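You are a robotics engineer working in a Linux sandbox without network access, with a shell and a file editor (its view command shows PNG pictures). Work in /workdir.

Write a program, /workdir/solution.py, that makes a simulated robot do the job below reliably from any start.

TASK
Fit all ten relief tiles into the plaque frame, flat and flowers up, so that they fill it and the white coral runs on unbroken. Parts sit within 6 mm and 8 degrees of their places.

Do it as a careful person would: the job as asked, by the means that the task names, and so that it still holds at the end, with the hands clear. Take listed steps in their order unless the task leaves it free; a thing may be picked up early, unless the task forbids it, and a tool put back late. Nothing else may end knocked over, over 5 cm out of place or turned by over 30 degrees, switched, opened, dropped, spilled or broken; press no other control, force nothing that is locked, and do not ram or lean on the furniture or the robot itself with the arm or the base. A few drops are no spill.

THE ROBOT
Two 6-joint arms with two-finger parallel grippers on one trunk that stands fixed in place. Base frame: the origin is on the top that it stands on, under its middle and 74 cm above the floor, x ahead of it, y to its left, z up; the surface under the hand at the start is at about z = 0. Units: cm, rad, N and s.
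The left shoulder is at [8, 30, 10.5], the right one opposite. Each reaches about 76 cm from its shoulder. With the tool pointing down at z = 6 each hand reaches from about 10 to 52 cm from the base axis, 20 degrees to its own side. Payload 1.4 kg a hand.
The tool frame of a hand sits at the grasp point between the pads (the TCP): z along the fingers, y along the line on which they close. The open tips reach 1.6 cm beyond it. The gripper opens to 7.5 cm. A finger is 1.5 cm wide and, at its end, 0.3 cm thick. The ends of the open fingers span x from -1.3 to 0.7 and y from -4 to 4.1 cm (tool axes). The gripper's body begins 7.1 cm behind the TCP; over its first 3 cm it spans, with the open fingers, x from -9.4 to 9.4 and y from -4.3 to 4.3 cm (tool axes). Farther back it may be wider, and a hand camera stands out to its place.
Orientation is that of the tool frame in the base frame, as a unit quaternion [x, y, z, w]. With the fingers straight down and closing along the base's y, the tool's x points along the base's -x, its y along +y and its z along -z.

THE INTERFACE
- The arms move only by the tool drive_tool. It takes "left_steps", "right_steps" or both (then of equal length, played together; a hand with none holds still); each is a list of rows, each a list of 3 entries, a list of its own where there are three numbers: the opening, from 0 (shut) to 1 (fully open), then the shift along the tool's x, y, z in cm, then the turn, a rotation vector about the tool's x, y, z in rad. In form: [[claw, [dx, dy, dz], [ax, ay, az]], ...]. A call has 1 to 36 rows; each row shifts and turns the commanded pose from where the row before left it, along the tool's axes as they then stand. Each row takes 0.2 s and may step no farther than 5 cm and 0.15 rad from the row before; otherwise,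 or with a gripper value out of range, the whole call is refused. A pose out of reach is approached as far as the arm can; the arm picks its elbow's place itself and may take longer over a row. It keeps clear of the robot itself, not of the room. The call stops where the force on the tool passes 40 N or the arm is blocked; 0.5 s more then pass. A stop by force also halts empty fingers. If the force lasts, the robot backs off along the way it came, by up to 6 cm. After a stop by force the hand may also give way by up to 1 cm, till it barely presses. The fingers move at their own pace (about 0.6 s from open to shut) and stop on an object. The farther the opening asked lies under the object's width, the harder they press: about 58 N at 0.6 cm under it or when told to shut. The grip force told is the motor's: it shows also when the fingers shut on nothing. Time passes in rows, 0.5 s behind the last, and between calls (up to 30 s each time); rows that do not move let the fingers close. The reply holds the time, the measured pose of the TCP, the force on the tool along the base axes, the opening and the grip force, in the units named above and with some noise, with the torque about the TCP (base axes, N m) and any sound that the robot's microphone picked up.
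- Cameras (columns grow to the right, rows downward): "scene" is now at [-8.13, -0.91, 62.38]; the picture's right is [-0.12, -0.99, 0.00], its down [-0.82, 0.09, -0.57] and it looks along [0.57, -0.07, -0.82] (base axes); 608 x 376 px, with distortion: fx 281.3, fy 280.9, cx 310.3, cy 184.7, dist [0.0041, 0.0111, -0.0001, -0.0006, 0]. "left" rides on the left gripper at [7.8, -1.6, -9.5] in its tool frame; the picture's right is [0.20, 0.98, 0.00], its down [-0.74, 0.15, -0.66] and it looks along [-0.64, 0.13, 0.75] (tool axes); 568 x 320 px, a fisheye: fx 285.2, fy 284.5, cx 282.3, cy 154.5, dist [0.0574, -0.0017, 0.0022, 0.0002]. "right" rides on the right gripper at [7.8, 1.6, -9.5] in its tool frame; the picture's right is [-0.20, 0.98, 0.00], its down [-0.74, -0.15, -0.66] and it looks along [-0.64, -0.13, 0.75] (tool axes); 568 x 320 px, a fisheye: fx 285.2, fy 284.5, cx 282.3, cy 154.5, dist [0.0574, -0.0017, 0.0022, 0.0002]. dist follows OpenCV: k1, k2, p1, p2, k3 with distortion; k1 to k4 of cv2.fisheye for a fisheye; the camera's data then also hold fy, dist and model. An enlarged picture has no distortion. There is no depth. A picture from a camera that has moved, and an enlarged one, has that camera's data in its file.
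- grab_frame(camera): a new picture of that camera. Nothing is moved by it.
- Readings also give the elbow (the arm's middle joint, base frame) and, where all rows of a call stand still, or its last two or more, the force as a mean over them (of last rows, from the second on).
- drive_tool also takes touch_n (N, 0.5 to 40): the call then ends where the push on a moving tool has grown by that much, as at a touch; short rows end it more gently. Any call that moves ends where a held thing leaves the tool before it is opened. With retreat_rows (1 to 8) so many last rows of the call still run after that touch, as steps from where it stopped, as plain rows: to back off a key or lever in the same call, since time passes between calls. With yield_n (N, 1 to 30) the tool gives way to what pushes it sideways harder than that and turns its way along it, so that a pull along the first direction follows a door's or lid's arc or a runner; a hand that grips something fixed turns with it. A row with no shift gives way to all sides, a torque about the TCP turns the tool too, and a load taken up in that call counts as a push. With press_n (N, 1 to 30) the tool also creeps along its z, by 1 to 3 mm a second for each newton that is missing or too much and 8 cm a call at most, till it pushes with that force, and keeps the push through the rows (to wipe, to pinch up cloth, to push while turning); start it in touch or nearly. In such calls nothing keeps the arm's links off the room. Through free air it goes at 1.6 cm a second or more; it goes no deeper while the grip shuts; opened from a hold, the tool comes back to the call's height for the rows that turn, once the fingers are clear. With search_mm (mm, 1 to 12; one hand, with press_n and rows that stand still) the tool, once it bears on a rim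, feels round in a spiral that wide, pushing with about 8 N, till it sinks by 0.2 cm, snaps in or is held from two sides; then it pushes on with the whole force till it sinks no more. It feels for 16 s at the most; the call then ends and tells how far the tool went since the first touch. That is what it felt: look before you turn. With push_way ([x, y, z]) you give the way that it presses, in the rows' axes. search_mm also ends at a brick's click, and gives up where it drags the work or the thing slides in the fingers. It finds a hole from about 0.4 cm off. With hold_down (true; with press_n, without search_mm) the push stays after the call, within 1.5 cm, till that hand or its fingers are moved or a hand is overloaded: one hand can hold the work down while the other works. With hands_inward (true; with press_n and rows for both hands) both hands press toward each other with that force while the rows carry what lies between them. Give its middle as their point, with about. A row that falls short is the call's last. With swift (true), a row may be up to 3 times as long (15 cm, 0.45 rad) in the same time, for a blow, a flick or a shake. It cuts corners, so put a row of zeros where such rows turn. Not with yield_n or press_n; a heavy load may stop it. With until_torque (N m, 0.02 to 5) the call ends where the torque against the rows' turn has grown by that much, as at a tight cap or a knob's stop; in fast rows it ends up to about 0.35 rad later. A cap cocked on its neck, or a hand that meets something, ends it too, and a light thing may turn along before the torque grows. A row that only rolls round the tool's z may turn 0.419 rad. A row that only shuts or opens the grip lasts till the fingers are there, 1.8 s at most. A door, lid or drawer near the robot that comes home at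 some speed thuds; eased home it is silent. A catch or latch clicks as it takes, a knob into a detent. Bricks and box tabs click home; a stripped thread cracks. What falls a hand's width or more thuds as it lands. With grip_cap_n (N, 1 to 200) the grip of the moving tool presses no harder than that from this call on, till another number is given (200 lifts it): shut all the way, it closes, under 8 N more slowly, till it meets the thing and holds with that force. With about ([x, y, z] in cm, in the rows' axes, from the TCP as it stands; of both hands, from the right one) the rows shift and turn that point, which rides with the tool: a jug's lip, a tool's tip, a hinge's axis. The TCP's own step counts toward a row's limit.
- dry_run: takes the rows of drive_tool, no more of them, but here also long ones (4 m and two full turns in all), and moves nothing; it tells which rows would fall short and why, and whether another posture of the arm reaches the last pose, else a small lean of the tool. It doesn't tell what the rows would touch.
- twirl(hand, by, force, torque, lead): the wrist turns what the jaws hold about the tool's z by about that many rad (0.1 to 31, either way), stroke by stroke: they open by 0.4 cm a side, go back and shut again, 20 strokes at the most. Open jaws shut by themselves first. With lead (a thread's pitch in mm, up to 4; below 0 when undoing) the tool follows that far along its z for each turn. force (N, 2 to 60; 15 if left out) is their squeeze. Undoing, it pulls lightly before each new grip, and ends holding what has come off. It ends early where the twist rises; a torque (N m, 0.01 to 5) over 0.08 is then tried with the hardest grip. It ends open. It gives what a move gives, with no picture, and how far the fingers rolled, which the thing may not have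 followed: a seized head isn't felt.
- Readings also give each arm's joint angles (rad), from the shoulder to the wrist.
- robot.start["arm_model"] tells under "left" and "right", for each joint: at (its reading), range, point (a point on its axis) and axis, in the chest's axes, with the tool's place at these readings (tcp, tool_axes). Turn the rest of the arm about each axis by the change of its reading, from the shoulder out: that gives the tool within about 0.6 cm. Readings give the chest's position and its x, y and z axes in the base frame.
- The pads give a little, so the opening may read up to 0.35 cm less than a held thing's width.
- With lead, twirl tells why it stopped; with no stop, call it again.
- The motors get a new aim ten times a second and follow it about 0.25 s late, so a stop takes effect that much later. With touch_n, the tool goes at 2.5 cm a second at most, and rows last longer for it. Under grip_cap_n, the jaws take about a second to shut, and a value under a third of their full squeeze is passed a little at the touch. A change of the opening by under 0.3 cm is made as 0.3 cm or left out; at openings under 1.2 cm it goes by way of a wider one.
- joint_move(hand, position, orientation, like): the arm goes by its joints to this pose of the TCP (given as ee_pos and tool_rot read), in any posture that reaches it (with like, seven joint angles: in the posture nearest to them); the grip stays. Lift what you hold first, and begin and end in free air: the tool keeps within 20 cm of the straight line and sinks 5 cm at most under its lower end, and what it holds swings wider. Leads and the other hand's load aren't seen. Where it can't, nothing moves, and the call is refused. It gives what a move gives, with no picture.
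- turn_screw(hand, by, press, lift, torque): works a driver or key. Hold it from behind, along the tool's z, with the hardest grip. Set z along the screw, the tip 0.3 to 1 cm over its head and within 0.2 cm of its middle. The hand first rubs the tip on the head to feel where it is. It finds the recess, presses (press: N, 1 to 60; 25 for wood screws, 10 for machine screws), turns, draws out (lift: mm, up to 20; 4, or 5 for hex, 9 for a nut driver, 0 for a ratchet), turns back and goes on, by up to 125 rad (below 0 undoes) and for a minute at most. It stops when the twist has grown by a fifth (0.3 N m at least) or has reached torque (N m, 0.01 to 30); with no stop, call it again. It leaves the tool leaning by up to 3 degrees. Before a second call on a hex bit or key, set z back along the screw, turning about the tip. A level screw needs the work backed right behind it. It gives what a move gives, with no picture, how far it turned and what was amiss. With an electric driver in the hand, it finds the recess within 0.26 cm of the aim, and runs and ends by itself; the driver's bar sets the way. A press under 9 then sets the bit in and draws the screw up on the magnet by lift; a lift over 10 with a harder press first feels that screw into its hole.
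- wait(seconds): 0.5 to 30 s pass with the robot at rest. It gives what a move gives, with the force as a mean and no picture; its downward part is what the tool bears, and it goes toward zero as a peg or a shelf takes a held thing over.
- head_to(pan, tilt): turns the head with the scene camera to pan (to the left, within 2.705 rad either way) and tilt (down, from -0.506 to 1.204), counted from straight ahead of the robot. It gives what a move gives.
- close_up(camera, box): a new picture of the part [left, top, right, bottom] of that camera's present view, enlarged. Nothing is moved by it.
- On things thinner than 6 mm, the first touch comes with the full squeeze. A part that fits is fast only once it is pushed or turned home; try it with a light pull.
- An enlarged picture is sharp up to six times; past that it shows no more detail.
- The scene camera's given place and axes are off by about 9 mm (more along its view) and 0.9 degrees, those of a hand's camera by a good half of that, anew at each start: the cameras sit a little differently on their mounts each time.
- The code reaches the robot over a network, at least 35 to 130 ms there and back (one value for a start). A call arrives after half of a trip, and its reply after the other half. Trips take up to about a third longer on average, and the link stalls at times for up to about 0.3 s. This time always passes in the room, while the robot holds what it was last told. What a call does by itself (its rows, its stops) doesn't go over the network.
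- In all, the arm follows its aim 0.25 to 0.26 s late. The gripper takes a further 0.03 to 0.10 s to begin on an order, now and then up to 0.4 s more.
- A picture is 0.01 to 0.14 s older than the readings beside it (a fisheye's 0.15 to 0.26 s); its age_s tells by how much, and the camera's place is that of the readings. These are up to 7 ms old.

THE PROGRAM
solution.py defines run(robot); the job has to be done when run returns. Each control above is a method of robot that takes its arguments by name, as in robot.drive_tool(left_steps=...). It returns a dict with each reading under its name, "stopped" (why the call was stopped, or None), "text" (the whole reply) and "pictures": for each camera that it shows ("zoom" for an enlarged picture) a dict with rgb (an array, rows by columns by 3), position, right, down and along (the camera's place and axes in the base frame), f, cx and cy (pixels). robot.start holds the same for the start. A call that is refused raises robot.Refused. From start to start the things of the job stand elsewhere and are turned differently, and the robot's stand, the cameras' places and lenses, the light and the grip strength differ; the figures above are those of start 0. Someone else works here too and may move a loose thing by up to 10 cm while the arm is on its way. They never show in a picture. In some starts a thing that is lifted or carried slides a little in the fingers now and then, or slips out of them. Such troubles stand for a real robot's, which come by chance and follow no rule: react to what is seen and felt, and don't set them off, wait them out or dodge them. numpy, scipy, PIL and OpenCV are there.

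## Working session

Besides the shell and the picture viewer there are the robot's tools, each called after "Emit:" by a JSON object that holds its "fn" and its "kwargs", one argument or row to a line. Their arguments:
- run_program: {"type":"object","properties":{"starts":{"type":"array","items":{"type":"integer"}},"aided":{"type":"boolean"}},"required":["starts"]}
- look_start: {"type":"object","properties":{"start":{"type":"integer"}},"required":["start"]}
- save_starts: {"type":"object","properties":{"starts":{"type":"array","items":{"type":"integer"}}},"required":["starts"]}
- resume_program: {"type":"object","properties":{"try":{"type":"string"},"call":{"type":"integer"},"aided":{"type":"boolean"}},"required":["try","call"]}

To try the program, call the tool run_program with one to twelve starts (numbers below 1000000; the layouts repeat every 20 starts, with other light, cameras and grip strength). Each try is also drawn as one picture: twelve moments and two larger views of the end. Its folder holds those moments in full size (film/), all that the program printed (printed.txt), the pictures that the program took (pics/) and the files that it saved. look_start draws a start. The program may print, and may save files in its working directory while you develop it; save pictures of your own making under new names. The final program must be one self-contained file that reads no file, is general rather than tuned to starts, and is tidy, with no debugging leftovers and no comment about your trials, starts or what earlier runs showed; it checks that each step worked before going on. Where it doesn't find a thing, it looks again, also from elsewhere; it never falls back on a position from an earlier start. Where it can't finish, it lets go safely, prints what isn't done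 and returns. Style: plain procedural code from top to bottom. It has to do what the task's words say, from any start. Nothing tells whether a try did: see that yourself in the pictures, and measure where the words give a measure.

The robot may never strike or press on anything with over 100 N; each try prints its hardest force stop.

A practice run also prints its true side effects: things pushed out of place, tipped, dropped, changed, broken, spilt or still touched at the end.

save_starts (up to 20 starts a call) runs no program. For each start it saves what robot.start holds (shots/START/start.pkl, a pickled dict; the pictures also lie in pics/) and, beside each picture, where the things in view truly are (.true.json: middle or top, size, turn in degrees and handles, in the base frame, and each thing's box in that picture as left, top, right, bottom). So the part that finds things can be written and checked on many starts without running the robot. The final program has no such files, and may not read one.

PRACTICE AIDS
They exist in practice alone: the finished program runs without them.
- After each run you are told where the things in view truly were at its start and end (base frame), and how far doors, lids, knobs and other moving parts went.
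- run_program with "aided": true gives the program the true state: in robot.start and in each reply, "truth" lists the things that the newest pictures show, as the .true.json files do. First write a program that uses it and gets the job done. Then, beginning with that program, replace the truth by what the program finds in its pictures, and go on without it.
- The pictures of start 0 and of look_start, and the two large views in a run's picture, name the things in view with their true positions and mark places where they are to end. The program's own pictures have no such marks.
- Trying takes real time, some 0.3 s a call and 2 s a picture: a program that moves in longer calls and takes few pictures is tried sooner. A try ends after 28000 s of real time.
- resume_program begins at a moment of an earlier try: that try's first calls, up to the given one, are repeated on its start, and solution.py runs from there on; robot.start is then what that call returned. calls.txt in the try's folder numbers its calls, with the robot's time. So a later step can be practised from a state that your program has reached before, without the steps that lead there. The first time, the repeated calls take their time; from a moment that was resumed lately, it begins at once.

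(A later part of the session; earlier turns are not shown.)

```bash
cd /workdir && cat src/b_vision.py
```

```text
# ---------------------------------------------------------------- reading pictures

def make_view(picture):
    """A picture with its camera's pose, its colour channels and a mask of what is hidden."""
    camera = np.eye(4)
    camera[:3, :3] = Rotation.from_matrix(np.c_[picture["right"], picture["down"], picture["along"]]).as_matrix()
    camera[:3, 3] = picture["position"]
    red, green, blue = cv2.GaussianBlur(picture["rgb"].astype(np.float32), (0, 0), 0.6).transpose(2, 0, 1)
    warm = np.maximum(red - blue, 0)
    channels = np.dstack([(green + blue) / 2 - red, (255 - red) / 2, warm, 200 * warm / (red + blue + 20),
                          100 * (green - blue) / (green + blue + 20)])
    return {"pose": camera, "f": picture["f"], "centre": np.array([picture["cx"], picture["cy"]]),
            "channels": channels, "hidden": np.zeros(red.shape, np.uint8)}


def with_inset(wide, close):
    """A wide picture enlarged by half, with a close picture from the same camera set into it."""
    side, f = int(1.5 * len(wide["rgb"])), 1.5 * wide["f"]
    rgb = np.zeros((side, side, 3), np.uint8)
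    for picture in (wide, close):
        scale = f / picture["f"]
        warp = np.c_[scale * np.eye(2), side / 2 - scale * np.array([picture["cx"], picture["cy"]])]
        cv2.warpAffine(picture["rgb"], warp, (side, side), rgb, cv2.INTER_CUBIC, cv2.BORDER_TRANSPARENT)
    return dict(wide, rgb=rgb, f=f, cx=side / 2, cy=side / 2)


def project(view, points):
    local = apply(inv(view["pose"]), points)
    return view["centre"] + view["f"] * local[..., :2] / np.maximum(local[..., 2:], 0.5)


def sample(view, pixels):
    """The channels at some rows of pixels, and which of those pixels are not hidden."""
    x, y = np.moveaxis(pixels.astype(np.float32), -1, 0)
    hidden = cv2.remap(view["hidden"], x, y, cv2.INTER_NEAREST, borderValue=1)
    return cv2.remap(view["channels"], x, y, cv2.INTER_LINEAR, borderMode=cv2.BORDER_REPLICATE), hidden == 0


def grid(xs, ys, height=0.0):
    x, y = np.meshgrid(xs, ys)
    return np.stack([x, y, np.full(x.shape, height)], -1)


def covered(view, bodies):
    """The view with the outlines of some convex bodies marked as hidden."""
    hidden = view["hidden"].copy()
    for points in bodies:
        corners = np.clip(project(view, points), -9000, 9000).astype(np.int32)
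        cv2.fillConvexPoly(hidden, cv2.convexHull(corners), 1)
    return dict(view, hidden=hidden)


def slab(tile, where):
    """The corners of a tile's body, with a small margin."""
    face = SHAPES[tile] * 1.04
    return apply(where, np.r_[face, face - (0, 0, THICKNESS)])


def seated_slabs(frame):
    return [slab(tile, frame @ in_frame(tile, offset)) for tile, offset in seated.items()]


def stencil(corners, turn, half, density=5):
    """A polygon, turned and drawn at so many pixels to the centimetre."""
    image = np.zeros((2 * half + 1,) * 2, np.float32)
    pixels = apply(planar((0, 0, turn)), flat(corners[:, :2]))[:, :2] * density + half
    return cv2.fillPoly(image, [np.round(pixels * 16).astype(np.int32)], 1, shift=4)


def in_sight(view, where, edges):
    """Those of a body's edge points that the view shows."""
    return edges[sample(view, project(view, apply(where, edges[None, :, :3])))[1][0]] if len(edges) else edges


def edge_pixels(view, where, edges):
    """Where a body's edge points are in the picture, and their outward normals there."""
    pixels = project(view, apply(where, edges[:, :3]))
    along = project(view, apply(where, edges[:, :3] + 0.01 * edges[:, 3:6])) - pixels
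    return pixels, np.c_[-along[:, 1], along[:, 0]] / (norm(along, axis=1)[:, None] + 1e-9)


def find_edges(view, where, edges, reach):
    """Near each edge point: the pixel at which its channel falls off outward, the normal, and if there is one."""
    pixels, normals = edge_pixels(view, where, edges)
    steps = np.arange(-reach - 1.5, reach + 1.6, 0.5)
    channels, shown = sample(view, pixels[:, None] + steps[None, :, None] * normals[:, None])
    each = np.arange(len(edges))
    profile = np.where(shown, channels[each, :, edges[:, 6].astype(int)], np.nan)
    fall = np.nan_to_num(profile[:, :-4] - profile[:, 4:]) * (profile[:, :-4] > 12)
    peak = (fall[:, 1:-1] >= fall[:, :-2]) & (fall[:, 1:-1] > fall[:, 2:]) & (fall[:, 1:-1] > 12)
    best = (np.minimum(fall[:, 1:-1], 35) * peak * (1 - 0.5 * abs(steps[3:-3]) / reach)).argmax(1)
    before, top, after = (fall[each, best + i] for i in range(3))
    offset = steps[best + 3] + 0.25 * np.clip((before - after) / (before - 2 * top + after - 1e-6), -1, 1)
    return pixels + offset[:, None] * normals, normals, peak[each, best]


def fit_edges(view, start, parts, spread, reaches):
    """Moves a body, and tiles that lie on it, till their edges match the picture.

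    A part is (edge points, place on the body or None). Returns the body's pose, the parts'
    places, and for each part how well each of its points matches, from 0 to 1.
    """
    body, moves = start, np.zeros((len(parts), 3))
    places = np.array([np.zeros(3) if place is None else place for _, place in parts])
    stiffness = np.diag(1 / np.square(np.r_[spread, [0.04, 0.04, 0.01] * len(parts)]))
    scales = [view["f"] / np.median(apply(inv(view["pose"]) @ start @ planar(place), edges[:, :3])[:, 2].clip(8))
              for (edges, _), place in zip(parts, places)]
    for reach in reaches:
        spans = np.clip(reach * np.array(scales), 2, 90)
        found = [find_edges(view, body @ planar(place), edges, span)
                 for (edges, _), place, span in zip(parts, places + moves, spans)]
        for tightness in (3, 4, 5, 6):
            widths = np.maximum(spans / tightness, 0.55)
            system, matches = stiffness.copy(), []
            pull = stiffness @ np.r_[difference(start, body), moves.ravel()]
            for i, ((edges, place), (pixels, normals, seen)) in enumerate(zip(parts, found)):
                where = body @ planar(places[i] + moves[i])
                points = apply(where, edges[:, :3])
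                local = apply(inv(view["pose"]), points)
                depth = np.maximum(local[:, 2], 0.5)
                miss = np.sum((project(view, points) - pixels) * normals, 1)
                slope = np.c_[normals, -np.sum(normals * local[:, :2], 1) / depth] @ view["pose"][:3, :3].T
                slope *= view["f"] / depth[:, None]
                rows = np.zeros((len(points), len(pull)))
                rows[:, :6] = np.c_[slope, np.cross(points - body[:3, 3], slope)]
                if place is not None:
                    spin = np.cross(points - where[:3, 3], slope) @ body[:3, 2]
                    rows[:, 6 + 3 * i:9 + 3 * i] = np.c_[slope @ body[:3, :2], spin]
                # The coral's branches lie too close together to be told apart from far off.
                usable = seen & ((edges[:, 6] != DIM) | (reach < 0.35))
                weights = usable / np.square(2 * widths[i] * (1 + np.square(miss / widths[i])))
                system += rows.T @ (rows * weights[:, None])
                pull += rows.T @ (weights * miss)
                matches.append(seen * np.exp(-np.square(miss / np.maximum(0.05 * view["f"] / depth, 1))))
            step = -np.linalg.solve(system, pull)
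            body, moves = nudge(body, step[:6]), moves + step[6:].reshape(-1, 3)
    return body, places + moves, matches


def signs(channel):
    """Plus and minus one, with thin lines closed over."""
    return cv2.morphologyEx(np.where(channel > 0, 1, -1).astype(np.float32), cv2.MORPH_CLOSE, np.ones((3, 3)))[..., None]


def edge_field(channels):
    """Per pixel, the colour edge's doubled direction as a vector, and its strength from 0 to 1."""
    dy, dx = np.gradient(channels[..., [BLUE, DIM]], axis=(0, 1))
    field = np.stack([dx * dx - dy * dy, 2 * dx * dy, dx * dx + dy * dy], -1).sum(2)
    return cv2.GaussianBlur(field / (field[..., 2:] + 12), (0, 0), 0.7)


def best_matches(view, feature, planes, span, patterns, count):
    """Slides patterns over a feature of the picture laid flat on some planes; returns (name, pose) of the best."""
    half = len(patterns[0][2]) // 2
    steps = np.arange(-int(5 * span) - half, int(5 * span) + half + 1) / 5
    scored = []
    for plane in planes:
        channels, shown = sample(view, project(view, apply(plane, grid(steps, steps))))
        image = feature(channels) * shown[..., None]
        for name, turn, pattern in patterns:
            _, score, _, (column, row) = cv2.minMaxLoc(cv2.matchTemplate(image, pattern, cv2.TM_CCORR))
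            where = plane @ planar((steps[column + half], steps[row + half], turn))
            scored.append((score / abs(pattern).sum(), name, where))
    best = []
    for _, name, where in sorted(scored, key=first, reverse=True):
        if len(best) < count and all(same != name or distance(other, where, 6) > 2 for same, other in best):
            best.append((name, where))
    return best


# ---------------------------------------------------------------- seeing tiles

REACHES = (0.9, 0.6, 0.4, 0.25, 0.15, 0.1)


def tile_edges(tile):
    return np.r_[EDGES[tile], coral[tile]] if tile in coral else EDGES[tile]


def fit_tile(view, tile, guess, spread=(2, 2, 1, 0.15, 0.15, 0.5), reaches=REACHES):
    """A tile's pose near a guess, and the share of its edges that match there."""
    edges = in_sight(covered(view, [apply(guess, FLOWER)]), guess, tile_edges(tile))
    if len(edges) < 0.3 * len(tile_edges(tile)):
        return guess, 0.0
    where, _, matches = fit_edges(view, guess, [(edges, None)], spread, reaches)
    return where, matches[0].sum() / max(len(edges), 0.5 * len(tile_edges(tile)))


def doubt(view, tile, where):
    """What speaks against a tile lying alone at that pose: blue round its outline, or a face of the wrong shade."""
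    pixels, normals = edge_pixels(view, where, EDGES[tile])
    channels, shown = sample(view, np.array([pixels + width * normals for width in (-6, 5, 10, 15)]))
    blue = shown & (channels[..., BLUE] > 16)
    # The glaze goes from deep blue at the foot of the picture to turquoise at its top.
    shade = channels[0, :, TURQUOISE] - (HOMES[tile][1] + EDGES[tile][:, 1] - 3.5)
    wrong_shade = 0.06 * max(abs(np.median(shade[blue[0]])) - 5, 0) if blue[0].any() else 1
    return wrong_shade + min(3 * blue[1:].sum() / max(shown[1:].sum(), 1), 0.25)


def refit(view, tile, guess, alone):
    """The best of several fits near a guess: (share matched, pose). A tile that lies alone has no blue round it."""
    sight = guess[:3, 3] - view["pose"][:3, 3]
    fits = [fit_tile(view, tile, pose(at=farther * sight) @ guess, reaches=reaches)
            for farther in (0, -0.12, 0.12) for reaches in (REACHES, REACHES[2:])]
    return max(((share - (alone and doubt(view, tile, where)), where) for where, share in fits), key=first)


def learn_coral(view, tile, where):
    """Adds the borders of the coral to a tile's edges, if this view shows more of them than any before."""
    steps = np.arange(-140, 141) / 20
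    points = grid(steps, steps)
    channels, shown = sample(covered(view, [apply(where, FLOWER)]), project(view, apply(where, points)))
    face = cv2.erode(stencil(SHAPES[tile], 0, 140, 20) * shown, np.ones((9, 9))) > 0
    dim = cv2.GaussianBlur(channels[..., DIM], (0, 0), 1)
    borders = np.nonzero(face & (cv2.Canny(dim.astype(np.uint8), 30, 40, L2gradient=True) > 0))
    rise_y, rise_x = (slope[borders] for slope in np.gradient(dim))
    ways = flat(np.c_[rise_y, -rise_x] / np.hypot(rise_x, rise_y)[:, None])
    edges = np.c_[points[borders], ways, np.full(len(ways), DIM)]
    edges = edges[np.random.default_rng(0).permutation(len(edges))[::4]]
    if len(edges) > len(coral.get(tile, ())):
        coral[tile] = edges


def lies_plausibly(where):
    return -5 < where[2, 3] < 8 and where[2, 2] > 0.65


def near_opening(frame, points, margin):
    return (abs(apply(inv(frame), points)[..., :2]) < OPENING + margin).all(-1)


def blue_patches(view, frame):
    """The points of each patch of blue glaze on the table, leaving out the frame once it holds tiles."""
    points = grid(np.arange(0, 72, 0.5), np.arange(-72, 72, 0.5), LYING)
    channels, shown = sample(view, project(view, points))
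    shown &= ~near_opening(frame, points, RIM_WIDTH + 1) | (not seated)
    blue = shown & (channels[..., BLUE] > 8) & (norm(points, axis=-1) > 10)
    count, labels = cv2.connectedComponents(cv2.dilate(blue.astype(np.uint8), np.ones((5, 5))))
    patches = [points[blue & (labels == label)] for label in range(1, count)]
    return [patch for patch in patches if len(patch) >= 5]


def clearest(view, tiles, plane, span, frame):
    """The loose tile that fits best within span of a plane's origin: (share matched, tile, pose)."""
    patterns = []
    for tile in tiles:
        for turn in np.radians(np.arange(0, 360, 8)):
            face = stencil(SHAPES[tile], turn, 35)
            patterns.append((tile, turn, cv2.circle(2 * face - cv2.dilate(face, np.ones((7, 7))), (35, 35), 7, 0, -1)))
    best = (0.0, None, None)
    leans = [pose((0.33 * np.cos(way), 0.33 * np.sin(way), 0)) for way in np.arange(8) * np.pi / 4]
    for change in [up(0), up(2.5), up(-2.5)] + leans:
        for tile, guess in best_matches(view, lambda channels: signs(channels[..., BLUE] - 16),
                                        [plane @ change], span, patterns, 8):
            where, _ = fit_tile(view, tile, guess, (3, 3, 1.5, 0.2, 0.2, 1))
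            where, share = fit_tile(view, tile, where, reaches=(0.3, 0.15, 0.1))
            shown = len(in_sight(view, where, EDGES[tile])) / len(EDGES[tile])
            share = share * np.sqrt(shown) - doubt(view, tile, where)
            if share > best[0] and lies_plausibly(where) and not (seated and near_opening(frame, where[:3, 3], 0)):
                best = (share, tile, where)
        if best[0] > 0.75:
            break
    return best


def identify(view, plane, span, frame):
    """Yields (share matched, tile, pose) for the loose tiles within span of a plane's origin, the clearest first."""
    view = covered(view, seated_slabs(frame))
    tiles = [tile for tile in ORDER if tile not in seated]
    while tiles:
        share, tile, where = clearest(view, tiles, plane, span, frame)
        if share < 0.45:
            break
        yield share, tile, where
        tiles.remove(tile)
        view = covered(view, [slab(tile, where)])


def edge_pattern(tile, turn):
    """What edge_field gives for a tile: its outline and coral, a busy flower, and a plain face between them."""
    edges = tile_edges(tile)
    column, row = np.round(5 * apply(planar((0, 0, turn)), edges[:, :3])[:, :2] + 35).astype(int).T
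    doubled = 2 * (np.arctan2(edges[:, 4], edges[:, 3]) + turn)
    pattern = np.zeros((71, 71, 3), np.float32)
    np.add.at(pattern, (row, column), flat(-np.c_[np.cos(doubled), np.sin(doubled)]) / len(edges))
    plain = cv2.circle(stencil(SHAPES[tile], turn, 35), (35, 35), 11, 0, -1)
    plain[row, column] = 0
    plain = cv2.erode(plain, np.ones((3, 3)))
    pattern[..., 2] = cv2.circle(-0.5 * plain / max(plain.sum(), 50), (35, 35), 5, 0.003, -1)
    return pattern


def likeness(view, tile, where):
    """How well the view fits a tile at that pose, with a flower in its middle that is neither blue nor wood."""
    steps = np.arange(-35, 36) / 5
    channels, shown = sample(view, project(view, apply(where, grid(steps, steps))))
    flower = (shown & (channels[..., BLUE] < 10) & (channels[..., WARM] < 30))[31:40, 31:40].mean()
    return flower * np.sum(edge_field(channels) * shown[..., None] * edge_pattern(tile, 0))


def pick_out(view, tile, guess, span, depths):
    """Finds a tile whose coral is known, also where it lies aslant on others: (share matched, pose)."""
    patterns = [(tile, turn, edge_pattern(tile, turn)) for turn in np.radians(np.arange(0, 360, 8))]
    sight = guess[:3, 3] - view["pose"][:3, 3]
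    leans = [lean for lean in 0.18 * grid(range(-3, 4), range(-3, 4)).reshape(-1, 3) if norm(lean) < 0.58]
    planes = [pose(lean, guess[:3, 3] + depth * sight / norm(sight)) for lean in leans for depth in depths]
    fits = []
    for _, where in [(tile, guess)] + best_matches(view, edge_field, planes, span, patterns, 30):
        where, _ = fit_tile(view, tile, where, (1, 1, 1, 0.15, 0.15, 0.2), (0.4, 0.3, 0.2, 0.15))
        where, share = fit_tile(view, tile, where, reaches=(0.2, 0.15, 0.1))
        fits.append((share * likeness(view, tile, where) * lies_plausibly(where), share, where))
    score, share, where = max(fits, key=first)
    return share * (score > 0.24), where


# ---------------------------------------------------------------- seeing the frame

def plaque_parts(view, frame, offsets):
    """The edges of the rim and of the seated tiles that the view should show."""
    tiles = {tile: frame @ in_frame(tile, offset) for tile, offset in offsets.items()}
    view = covered(view, [apply(where, FLOWER) for where in tiles.values()])
    eye = apply(inv(frame), view["pose"][:3, 3])
    inner, outer, floor = (np.cross(eye - edges[:, :3], edges[:, 3:6])[:, 2] > 0
                           for edges in (INNER_EDGE, OUTER_EDGE, FLOOR_EDGE))
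    # A bare wall that faces the camera shows wood down to the floor; elsewhere the wood ends at its top.
    inner &= np.isin(TILE_AT_WALL, list(offsets), invert=True)
    rim = np.r_[in_sight(view, frame, np.r_[INNER_EDGE[~inner], OUTER_EDGE[~outer]]),
                in_sight(covered(view, seated_slabs(frame)), frame, FLOOR_EDGE[floor])]
    parts = {RIM: (rim, None)}
    for tile, where in tiles.items():
        parts[tile] = (in_sight(view, where, tile_edges(tile)), HOMES[tile] + offsets[tile])
    return {name: part for name, part in parts.items() if len(part[0]) > 15}


def fit_plaque(view, frame, offsets, rough=False):
    """The share of the edges that match, the frame's pose, and each seated tile's (offset, share, points in view)."""
    for reaches in ((5, 4, 3), (2.5, 1.8, 1.2), (0.9, 0.7), (0.55, 0.4), (0.25, 0.15, 0.1))[0 if rough else 3:]:
        parts = plaque_parts(view, frame, offsets)
        if RIM not in parts:
            return 0.0, frame, {}
        inner = (abs(parts[RIM][0][:, :2]) < OPENING + 1).all(1)
        if reaches[0] > 1 and inner.any():
            parts = {RIM: (np.c_[parts[RIM][0][inner, :6], np.full(inner.sum(), WOOD)], None)}
        frame, places, matches = fit_edges(view, frame, list(parts.values()), (1.5, 1.5, 1, 0.06, 0.06, 0.06), reaches)
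    tiles = {name: (place - HOMES[name], match.mean(), len(match))
             for name, place, match in zip(parts, places, matches) if name != RIM}
    every = np.concatenate(matches)
    return (matches[0][inner].sum() + every.sum()) / max(inner.sum() + len(every), 200), frame, tiles


def refit_nudged(view, frame, tiles):
    """Fits the frame again after looking round their places for the seated tiles that match badly."""
    offsets = dict(seated)
    for tile, (edges, _) in plaque_parts(view, frame, seated).items():
        if tile in tiles and tiles[tile][1] < 0.6 and len(edges) > 60:
            fits = [fit_edges(view, frame, [(edges, HOMES[tile] + shift)], [0.001] * 6, (0.25, 0.15, 0.1))
                    for shift in grid((-0.3, 0, 0.3), (-0.3, 0, 0.3)).reshape(-1, 3)]
            _, (place,), (match,) = max(fits, key=lambda fit: fit[2][0].mean())
            if match.mean() > tiles[tile][1] + 0.08:
                offsets[tile] = place - HOMES[tile]
    return fit_plaque(view, frame, offsets)


def frame_guesses(view, middle, span):
    """Likely poses of the frame: a band of wood round a rectangle that is not of wood."""
    patterns = []
    for turn in np.radians(np.arange(-180, 0, 5)):
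        outer, inner, core = (stencil(rectangle(OPENING + margin), turn, 90) for margin in (1.6, 0, -3))
        patterns.append((None, turn, (outer - inner) - 2 * (inner - core)))
    matches = best_matches(view, lambda channels: signs(channels[..., WARM] - 30), [pose(at=middle)], span, patterns, 3)
    return [where for _, where in matches]


def follow_plaque(view, camera, guess=None):
    """Finds the frame and the seated tiles, starting at a guess or where the frame was last seen.

    Returns the view with the flowers hidden of those tiles that it shows well.
    """
    last = plaque.get(camera, plaque["scene"]) if guess is None else guess
    best = fit_plaque(view, last, seated)
    if best[0] < 0.65:
        seeds = [last] + frame_guesses(view, last[:3, 3], 14)
        random = np.random.default_rng(0)
        seeds += [nudge(seed, random.normal(0, (1, 1, 0.8, 0.04, 0.04, 0.03))) for seed in seeds[:2] * 10]
        for i, seed in enumerate(seeds):
            best = max(best, fit_plaque(view, seed, seated, True), key=first)
            if best[0] > 0.65 - 0.008 * i:
                break
    for _ in range(2):
        if any(match < 0.6 for _, match, _ in best[2].values()):
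            best = max(best, refit_nudged(view, *best[1:]), key=first)
    share, where, tiles = best
    if share < 0.45 or where[2, 2] < 0.97:
        raise Trouble("the frame is not where it was expected")
    plaque[camera] = where
    for tile, (offset, match, points) in tiles.items():
        if match > 0.5 and points > 0.4 * len(tile_edges(tile)):
            seated[tile] = offset
    return covered(view, [apply(where @ in_frame(tile, offset), FLOWER * (0.8, 0.8, 1))
                          for tile, (offset, match, _) in tiles.items() if match > 0.6])


def lie_in_frame(camera, tile, where):
    """A tile's offset from its place, and the heights of its corners above the seated faces."""
    local = inv(plaque[camera]) @ where
    return np.r_[local[:2, 3], heading(local)] - HOMES[tile], apply(local, SHAPES[tile])[:, 2]


def lies_home(view, camera, tile, guess):
    """Tells whether the view shows the tile flat in its place, and the pose at which it shows it."""
    where, share = fit_tile(view, tile, guess, (0.5, 0.5, 0.5, 0.1, 0.1, 0.1), (0.3, 0.2, 0.15, 0.1))
    if share < 0.4:
        return False, guess
    # The distance to a tile is only known to about a hundredth.
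    sight = where[:3, 3] - view["pose"][:3, 3]
    farther = np.clip(lie_in_frame(camera, tile, where)[1].mean() / -sight[2], -0.012, 0.012)
    offset, heights = lie_in_frame(camera, tile, pose(at=farther * sight) @ where)
    level = np.ptp(heights) < 0.5 and abs(heights.mean()) < 0.3
    return level and norm(offset[:2]) < 0.55 and abs(offset[2]) < 0.1, where


def judge(view, hand, tile, guess):
    """Notes a tile as seated if a hand's view shows it flat in its place, and as loose if not."""
    home, loose[tile] = lies_home(view, hand, tile, guess)
    if home:
        seated.setdefault(tile, lie_in_frame(hand, tile, loose.pop(tile))[0])
    else:
        seated.pop(tile, None)


def even_ground(view):
    """Points of the work surface and how far each is from any edge, thing or change of colour."""
    points = grid(np.arange(2, 60, 0.5), np.arange(-55, 55, 0.5), 0.5)
    channels, shown = sample(view, project(view, points))
    shade = np.log(cv2.GaussianBlur(265 - 2 * channels[..., DIM], (0, 0), 0.8))
    even = shown & (cv2.morphologyEx(shade, cv2.MORPH_GRADIENT, np.ones((3, 3))) < 0.12) & (channels[..., WARM] > 18)
    even &= ~near_opening(plaque["scene"], points, RIM_WIDTH)
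    return points, 0.5 * cv2.distanceTransform(np.pad(even, 1).astype(np.uint8), cv2.DIST_L2, 5)[1:-1, 1:-1]


# ---------------------------------------------------------------- seeing the hand

FINGERTIP = np.array([0.5, 0, 1.7])


def hand_bodies(hand, gap):
    """The two fingers and the gripper's body as convex bodies in the tool frame."""
    finger = np.array([(0.15, -0.1, 0.15), (0.15, 0.45, 0.15), (-1.2, -0.1, 0.15), (-1.2, 0.5, 0.15),
                       (0.7, -0.15, -7), (0.7, 2.3, -7), (-6.5, -0.15, -7), (-6.5, 3.9, -7)]) + (0, gap / 2, 0)
    body = np.array([(x, y, z) for x in (0, -9.9) for y in (-4.6, 4.6) for z in (-7.5, -12)])
    return [points + fingertip[hand] for points in (finger, finger * (1, -1, 1), body)]


def measure_fingertips(view, gap):
    """The point between the dark fingertips from a view in the tool frame, or None if they do not stand out."""
    system, sides = [], []
    for y in (-gap / 2 - 0.15, gap / 2 + 0.15):
        curtain = grid(np.arange(-2.6, 2.6, 0.01) + y, np.arange(-1, 6.5, 0.01))[..., [2, 0, 1]]
        dim = sample(view, project(view, curtain))[0][..., DIM]
        dark = dim > 0.6 * np.percentile(dim[:30], 90) + 0.4 * np.median(dim)
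        _, labels = cv2.connectedComponents(dark.astype(np.uint8))
        if not labels[0].any():
            return None
        finger = labels == np.bincount(labels[0][labels[0] > 0]).argmax()
        end = np.nonzero(finger.any(1))[0].max()
        across = np.nonzero(finger[max(end - 10, 0)])[0]
        if not 12 < len(across) < 45 or end > len(curtain) - 10:
            return None
        way = curtain[end, int(across.mean())] - view["pose"][:3, 3]
        off_ray = np.eye(3) - np.outer(way, way) / (way @ way)
        system.append(off_ray)
        sides.append(off_ray @ (view["pose"][:3, 3] - (0, y, 0)))
    point, residue = np.linalg.lstsq(np.vstack(system), np.concatenate(sides), rcond=None)[:2]
    return point if residue[0] < 0.012 and norm(point - FINGERTIP) < 2.5 else None
```

```bash
cd /workdir && cut -c1-160 src/a_parts.py; cat src/z_debug.py
```

```text
"""Fits ten relief tiles into the plaque frame, carrying each by its flower.

The scene camera finds the frame and the tiles. A hand camera guides the grasp and then,
seeing the held tile, the frame and the seated tiles together, guides the tile into its place.
Units are cm, rad and N; a pose is a 4 x 4 matrix in the base frame.
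"""
from contextlib import suppress
from operator import itemgetter

import cv2
import numpy as np
from numpy.linalg import inv, norm
from scipy.optimize import linprog
from scipy.spatial.transform import Rotation


class Trouble(Exception):
    """A step did not work out."""


first, second = itemgetter(0), itemgetter(1)


# ---------------------------------------------------------------- geometry

def pose(turn=(0, 0, 0), at=(0, 0, 0)):
    matrix = np.eye(4)
    matrix[:3, :3] = Rotation.from_rotvec(turn).as_matrix()
    matrix[:3, 3] = at
    return matrix


def up(height):
    return pose(at=(0, 0, height))


def planar(offset):
    return pose((0, 0, offset[2]), (offset[0], offset[1], 0))


def apply(matrix, points):
    return np.asarray(points) @ matrix[:3, :3].T + matrix[:3, 3]


def difference(start, end):
    """The shift and the rotation vector that lead from one pose to another."""
    turn = Rotation.from_matrix(end[:3, :3] @ start[:3, :3].T).as_rotvec()
    return np.r_[end[:3, 3] - start[:3, 3], turn]


def distance(start, end, lever):
    """How far apart two poses are, with the turn counted at the end of a lever."""
    return norm(difference(start, end) * (1, 1, 1, lever, lever, lever))


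def nudge(matrix, change):
    moved = pose(change[3:]) @ matrix
    moved[:3, 3] = matrix[:3, 3] + change[:3]
    return moved


def heading(matrix):
    return np.arctan2(matrix[1, 0], matrix[0, 0])


def flat(corners, height=0.0):
    return np.c_[corners, np.full(len(corners), height)]


def rectangle(half):
    return np.array([(-1, -1), (1, -1), (1, 1), (-1, 1)]) * half


def trace(corners, step, channel):
    """Edge points along a polygon: each a place, the direction of its side and the channel that shows it."""
    points = []
    for a, b in zip(corners, np.roll(corners, -1, 0)):
        length = norm(b - a)
        for s in np.linspace(0.15, length - 0.15, max(int(length / step), 3)):
            points.append(np.r_[a + (b - a) * s / length, (b - a) / length, channel])
    return np.array(points)


# ---------------------------------------------------------------- the parts

# Outlines of the tiles in the finished picture, about the middle of the frame's opening.
OUTLINES = [np.array(corners) for corners in (
    [(1.173, -8.414), (7.870, -8.414), (6.585, -1.268), (3.739, -1.089), (0.539, -5.417)],
    [(-12.414, 0.681), (-8.687, 1.354), (-5.887, 8.414), (-12.414, 8.414)],
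    [(0.423, -5.284), (3.596, -0.993), (0.993, 2.560), (-0.703, 2.757), (-4.782, -1.494), (-4.446, -2.315)],
    [(8.044, -8.414), (12.414, -8.414), (12.414, -0.295), (9.035, 0.321), (6.751, -1.222)],
    [(-4.747, -1.209), (-0.805, 2.900), (-4.624, 8.414), (-5.702, 8.414), (-8.513, 1.328)],
    [(-8.463, -8.414), (0.997, -8.414), (0.371, -5.454), (-4.483, -2.494)],
    [(9.081, 0.487), (12.414, -0.120), (12.414, 8.414), (7.132, 8.414)],
    [(-12.414, -8.414), (-8.670, -8.414), (-4.608, -2.373), (-5.096, -1.181), (-8.618, 1.192), (-12.414, 0.506)],
    [(-0.610, 2.919), (1.054, 2.726), (5.859, 8.414), (-4.415, 8.414)],
    [(3.754, -0.918), (6.627, -1.098), (8.914, 0.447), (6.955, 8.414), (6.084, 8.414), (1.175, 2.603)],
)]
# What lies across each side of each tile.
RIM = -1
NEIGHBOURS = [
    [RIM, 3, 9, 2, 5], [7, 4, RIM, RIM], [0, 9, 8, 4, 7, 5], [RIM, RIM, 6, 9, 0], [2, 8, RIM, 1, 7],
    [RIM, 0, 2, 7], [3, RIM, RIM, 9], [RIM, 5, 2, 4, 1, RIM], [2, 9, RIM, 4], [0, 3, 6, RIM, 8, 2],
]
ORDER = [1, 7, 5, 4, 8, 2, 0, 9, 6, 3]
THICKNESS = 0.8
LYING = 1.3    # about the height of a loose tile's face
PLAY = 0.08
OPENING = np.array([12.5, 8.5])
RIM_WIDTH = 2.0
RIM_HEIGHT = 2.3
RIM_ABOVE_FACES = 0.25
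# The colour channels that tell the tiles, the coral and the wood apart, and turquoise from deep blue.
BLUE, DIM, WARM, WOOD, TURQUOISE = range(5)

# A tile's own origin is on its face, under the flower, which stands at its centroid.
MOMENTS = [cv2.moments(outline.astype(np.float32)) for outline in OUTLINES]
HOMES = [np.array([m["m10"], m["m01"], 0]) / m["m00"] for m in MOMENTS]
SHAPES = [flat(outline) - home for outline, home in zip(OUTLINES, HOMES)]
EDGES = [trace(shape, 0.15, BLUE) for shape in SHAPES]
FLOWER = np.array([(1.55 * np.cos(a), 1.55 * np.sin(a), z) for a in np.arange(12) * np.pi / 6 for z in (0, 2.0)])

# The frame's origin is in the middle of its opening, level with the faces of the seated tiles.
INNER_EDGE = trace(flat(rectangle(OPENING + 0.02)[::-1], RIM_ABOVE_FACES), 0.2, WARM)
OUTER_EDGE = trace(flat(rectangle(OPENING + RIM_WIDTH + 0.06), RIM_ABOVE_FACES), 0.4, WARM)
FLOOR_EDGE = trace(flat(rectangle(OPENING + 0.07)[::-1], -THICKNESS), 0.2, WOOD)
TILE_AT_WALL = [np.argmax([cv2.pointPolygonTest(outline.astype(np.float32), tuple(point), True) for outline in OUTLINES])
                for point in INNER_EDGE[:, :2]]

# What is known of the robot and of the work.
readings = {}    # the newest reply of the robot
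command = {}     # hand -> pose that it was last told
jaws = {}        # hand -> opening that it was last told
mount = {}       # hand -> pose of its camera in the tool frame
fingertip = {}   # hand -> point between the front corners of the fingertips, in the tool frame
plaque = {}      # camera -> pose of the frame as that camera last saw it
coral = {}       # tile -> edge points of the coral on its face
loose = {}       # tile -> pose where it lies
seated = {}      # tile -> (x, y, turn) off its place in the frame
failed = []      # tool poses at which the tile in work has given trouble


def in_frame(tile, offset):
    return planar(HOMES[tile] + offset)


def contacts(tile):
    """For both ends of each side: the neighbour, the gap, and how either one's offset narrows it."""
    outline = OUTLINES[tile]
    for other, a, b in zip(NEIGHBOURS[tile], outline, np.roll(outline, -1, 0)):
        nx, ny = np.array([b[1] - a[1], a[0] - b[0]]) / norm(b - a)
        for x, y in (a, b):
            own, theirs = (np.array([nx, ny, ny * (x - HOMES[k][0]) - nx * (y - HOMES[k][1])]) for k in (tile, other))
            yield other, PLAY if other == RIM else 2 * PLAY, own, theirs


def free_room(tile):
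    """Rows and gaps such that gaps - rows @ offset is the clearance of a tile to what is there now."""
    rows, gaps = [], []
    for other, gap, own, theirs in contacts(tile):
        if other == RIM or other in seated:
            rows.append(own)
            gaps.append(gap + (0 if other == RIM else theirs @ seated[other]))
    return np.reshape(rows, (-1, 3)), np.array(gaps)


def maximise(gains, rows, gaps, limits):
    """The x within its limits and with rows @ x <= gaps that gains most, kept small where it is free."""
    limits = np.r_[limits, limits]
    cost = np.r_[-gains, gains] + 0.006 / limits
    x = linprog(cost, np.c_[rows, -rows], gaps, bounds=np.c_[0 * limits, limits]).x
    return x[:len(gains)] - x[len(gains):]


def best_entry(tile):
    """The offset at which a tile goes in with most clearance, and that clearance."""
    rows, gaps = free_room(tile)
    rows = np.c_[rows, np.ones(len(rows))]
    x = maximise(np.array([0, 0, 0, 1]), rows, np.maximum(gaps, -0.25), [0.45, 0.45, 0.03, 0.3])
    return x[:3], x[3]


def resting_offsets():
    """Where to leave each tile, within its play, so that the later ones find most room."""
    rows, gaps = [], []
    for tile in ORDER:
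        for other, gap, own, theirs in contacts(tile):
            for entering in (0, 1):
                if not entering or other == RIM or ORDER.index(other) < ORDER.index(tile):
                    row = np.zeros((3, 10, 3))    # offsets at rest, offsets on entry, clearances
                    row[entering, tile] = own
                    row[0, other] -= theirs * (other != RIM)
                    row[2, tile, 0] = entering
                    rows.append(row.ravel())
                    gaps.append(gap)
    gains = np.r_[np.zeros(60), [1, 0, 0] * 10]
    limits = [0.25, 0.25, 0.02] * 10 + [0.45, 0.45, 0.03] * 10 + [0.27] * 30
    return maximise(gains, np.array(rows), gaps, limits)[:30].reshape(10, 3)


RESTS = resting_offsets()


# DEBUG HARNESS
import pickle as _pk, traceback as _tb, sys as _sys
np.set_printoptions(precision=2,suppress=True,linewidth=200)
_log=open('log.txt','w');_n=[0];_keep=[];_calls=[0];_lastview=[None];_truth=[None]
def say(*a): print('%6.1f c%d'%(readings.get('t',0),_calls[0]),*a,file=_log,flush=True)
def _d(T): return np.r_[T[:3,3],np.degrees(np.arccos(np.clip(T[2,2],-1,1))),np.degrees(heading(T))]
def _wrap(name,after=None,before=None):
    f=globals()[name]
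    def g(*a,**k):
        if before: before(*a,**k)
        r=f(*a,**k)
        if after: after(r,*a,**k)
        return r
    globals()[name]=g
_pics={}
def _mv(r,p):
    _n[0]+=1;r['id']=_n[0];_lastview[0]=r
    _keep.append(dict(new=1,id=_n[0],pic={k:v for k,v in p.items() if k!='rgb'},jpg=cv2.imencode('.jpg',p['rgb'].astype(np.uint8),[1,94,cv2.IMWRITE_JPEG_SAMPLING_FACTOR,cv2.IMWRITE_JPEG_SAMPLING_FACTOR_444])[1],draw=[],
      state=_pk.dumps(dict(readings={k:v for k,v in readings.items() if k not in('pictures','text')},command=command,jaws=jaws,mount=mount,fingertip=fingertip,plaque=plaque,loose=loose,seated=seated,coral={k:v.astype(np.float32) for k,v in coral.items()}))))
SAVE_PNG=False
def _draw(view,pts): _keep[view['id']-1]['draw'].append(project(view,pts))
_wrap('make_view',_mv)
_wrap('calibrate',lambda r,ro,h:say('tip',h,fingertip[h]))
_wrap('measure_fingertips',lambda r,v,g:say('  tips',v['id'],r))
_wrap('clearest',lambda r,v,t,p,*a:(say('  identify p%d'%v['id'],p[:2,3],'%.2f'%r[0],r[1],None if r[2] is None else _d(r[2])),r[2] is None or _draw(v,apply(r[2],SHAPES[r[1]]))))
_wrap('pick_out',lambda r,v,t,p,*a:(say('  pickout p%d'%v['id'],p[:3,3],'%.2f'%r[0],_d(r[1])),_draw(v,apply(r[1],SHAPES[t]))))
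_wrap('survey',lambda r,ro:say('survey',sorted(loose),sorted(seated),r,_d(plaque['scene']) if 'scene' in plaque else None))
def _ch(r,t,hs,sp,near=None):
    g=r[2];say('choose',t,list(hs),len(sp),'cost %.2f'%r[0],r[1],'lean %.0f'%np.degrees(np.arcsin(-g[2,0])),'q',joint_angles(r[1],loose[t]@g)[0],None if r[3] is None else _d(r[3]),'tile',_d(loose[t]))
_wrap('choose',_ch)
_fits=[]
_wrap('fit_tile',lambda r,v,*a,**k:_fits.append((v['id'],r[1])))
def _fs(): i=_fits[-1][0];s=[b for a,b in _fits if a==i];return 'p%d share %.2f/%d'%(i,max(s),len(s))
_wrap('sight_tile',lambda r,ro,h,t:(say('  sight',t,_fs(),_d(loose[t]),'in tips',(inv(measured(h))@loose[t])[:3,3]-fingertip[h],'F',readings[h+'_ft_force'],len(coral.get(t,()))),_draw(_lastview[0],apply(loose[t],SHAPES[t]))))
_wrap('refit',lambda r,v,t,g,a:(say('    refit',t,'p%d %.2f'%(v['id'],r[0]),difference(g,r[1])*[1,1,1,57,57,57]),_draw(v,apply(r[1],SHAPES[t]))))
_wrap('sight_held',lambda r,ro,h,t,g:(say('  held',t,_fs(),'moved',difference(g,r[1])*[1,1,1,57,57,57],'gap',readings[h+'_finger_gap'],readings[h+'_grip_force'],'F',readings[h+'_ft_force']),_draw(r[0],apply(measured(h)@r[1],SHAPES[t]))))
_pf=[]
_wrap('fit_plaque',lambda r,v,*a:_pf.append((v['id'],r[0],r[2])))
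def _fp(r,v,c,g=None):
    s=[b for a,b,_ in _pf if a==v['id']];r=max([x for x in _pf if x[0]==v['id']],key=lambda x:x[1])[2];say('  plaque p%d'%v['id'],c,'%.2f/%d'%(max(s),len(s)),plaque[c][:3,3],np.degrees(difference(pose((0,0,-np.pi/2)),plaque[c])[3:]),' '.join('%d:%.2f'%(k,x[1]) for k,x in r.items()))
    for z in (RIM_ABOVE_FACES,-THICKNESS): _draw(v,apply(plaque[c],flat(rectangle(OPENING),z)))
    for t,o in seated.items(): _draw(v,apply(plaque[c]@in_frame(t,o),SHAPES[t]))
_wrap('follow_plaque',_fp)
def _lf(r,h,t,w):
    e,c=best_entry(t);A,b=free_room(t)
    say('    lie',t,'off',r[0]*[1,1,57],'z %.2f..%.2f'%(r[1].min(),r[1].max()),'entry',e*[1,1,57],'clear %.2f of %.2f'%(min(b-A@r[0]),c))
_wrap('lie_in_frame',_lf)
_wrap('seat',lambda r,ro,h,t,g:say('SEATED',t,' '.join('%d:%s'%(k,(o-RESTS[k])*[1,1,57]) for k,o in seated.items())),lambda ro,h,t,g:say('seat',t,h,joint_angles(h,plaque.get(h,plaque['scene'])@in_frame(t,0)@inv(g))[0]))
_wrap('judge',lambda r,v,c,t,g:say('  judge',c,t,_fs(),'OK' if t in seated else 'NO'))
_wrap('look_down',lambda r,ro,p,s:say('lookdown',p,r[0],sorted(loose),(measured(r[0])@mount[r[0]])[:3,3],measured(r[0])[:3,3]))
_wrap('lies_home',lambda r,v,c,t,g:say('  home',c,t,_fs(),r[0]))
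_c0=[0]
_wrap('steer',lambda r,ro,h,g,t:say('    steer',_calls[0]-_c0[0],'err',difference(measured(h),g)*[1,1,1,57,57,57],'trail',r*[1,1,1,57,57,57]),lambda *a:_c0.__setitem__(0,_calls[0]))
_wrap('press_toward',lambda r,ro,h,g,t,w:say('    press',w))
_wrap('lay_down',lambda r,*a:say('SETDOWN'))
_wrap('drive',lambda r,ro,h,p,**k:r and say('  STOP',h,r[:90],difference(p[-1],measured(h)),joint_angles(h,p[-1])[0]))
_print=print
def print(*a,**k):
    _print(*a,**k)
    if 'file' not in k: say('PRINT',*a)
class _R:
    def __init__(s,r): s.r=r;s.start=r.start;s.Refused=r.Refused
    def __getattr__(s,n):
        f=getattr(s.r,n)
        def g(**k):
            r=f(**k);_calls[0]+=1
            for l in r['text'].split('\n'):
                if 'sound' in l or 'heard' in l or 'microphone' in l: say('  SOUND',l)
            return r
        return g
_run=run
def run(robot):
    try: _run(_R(robot))
    except Exception: say(_tb.format_exc());raise
    finally: _pk.dump(_keep,open('keep.pkl','wb'))
```

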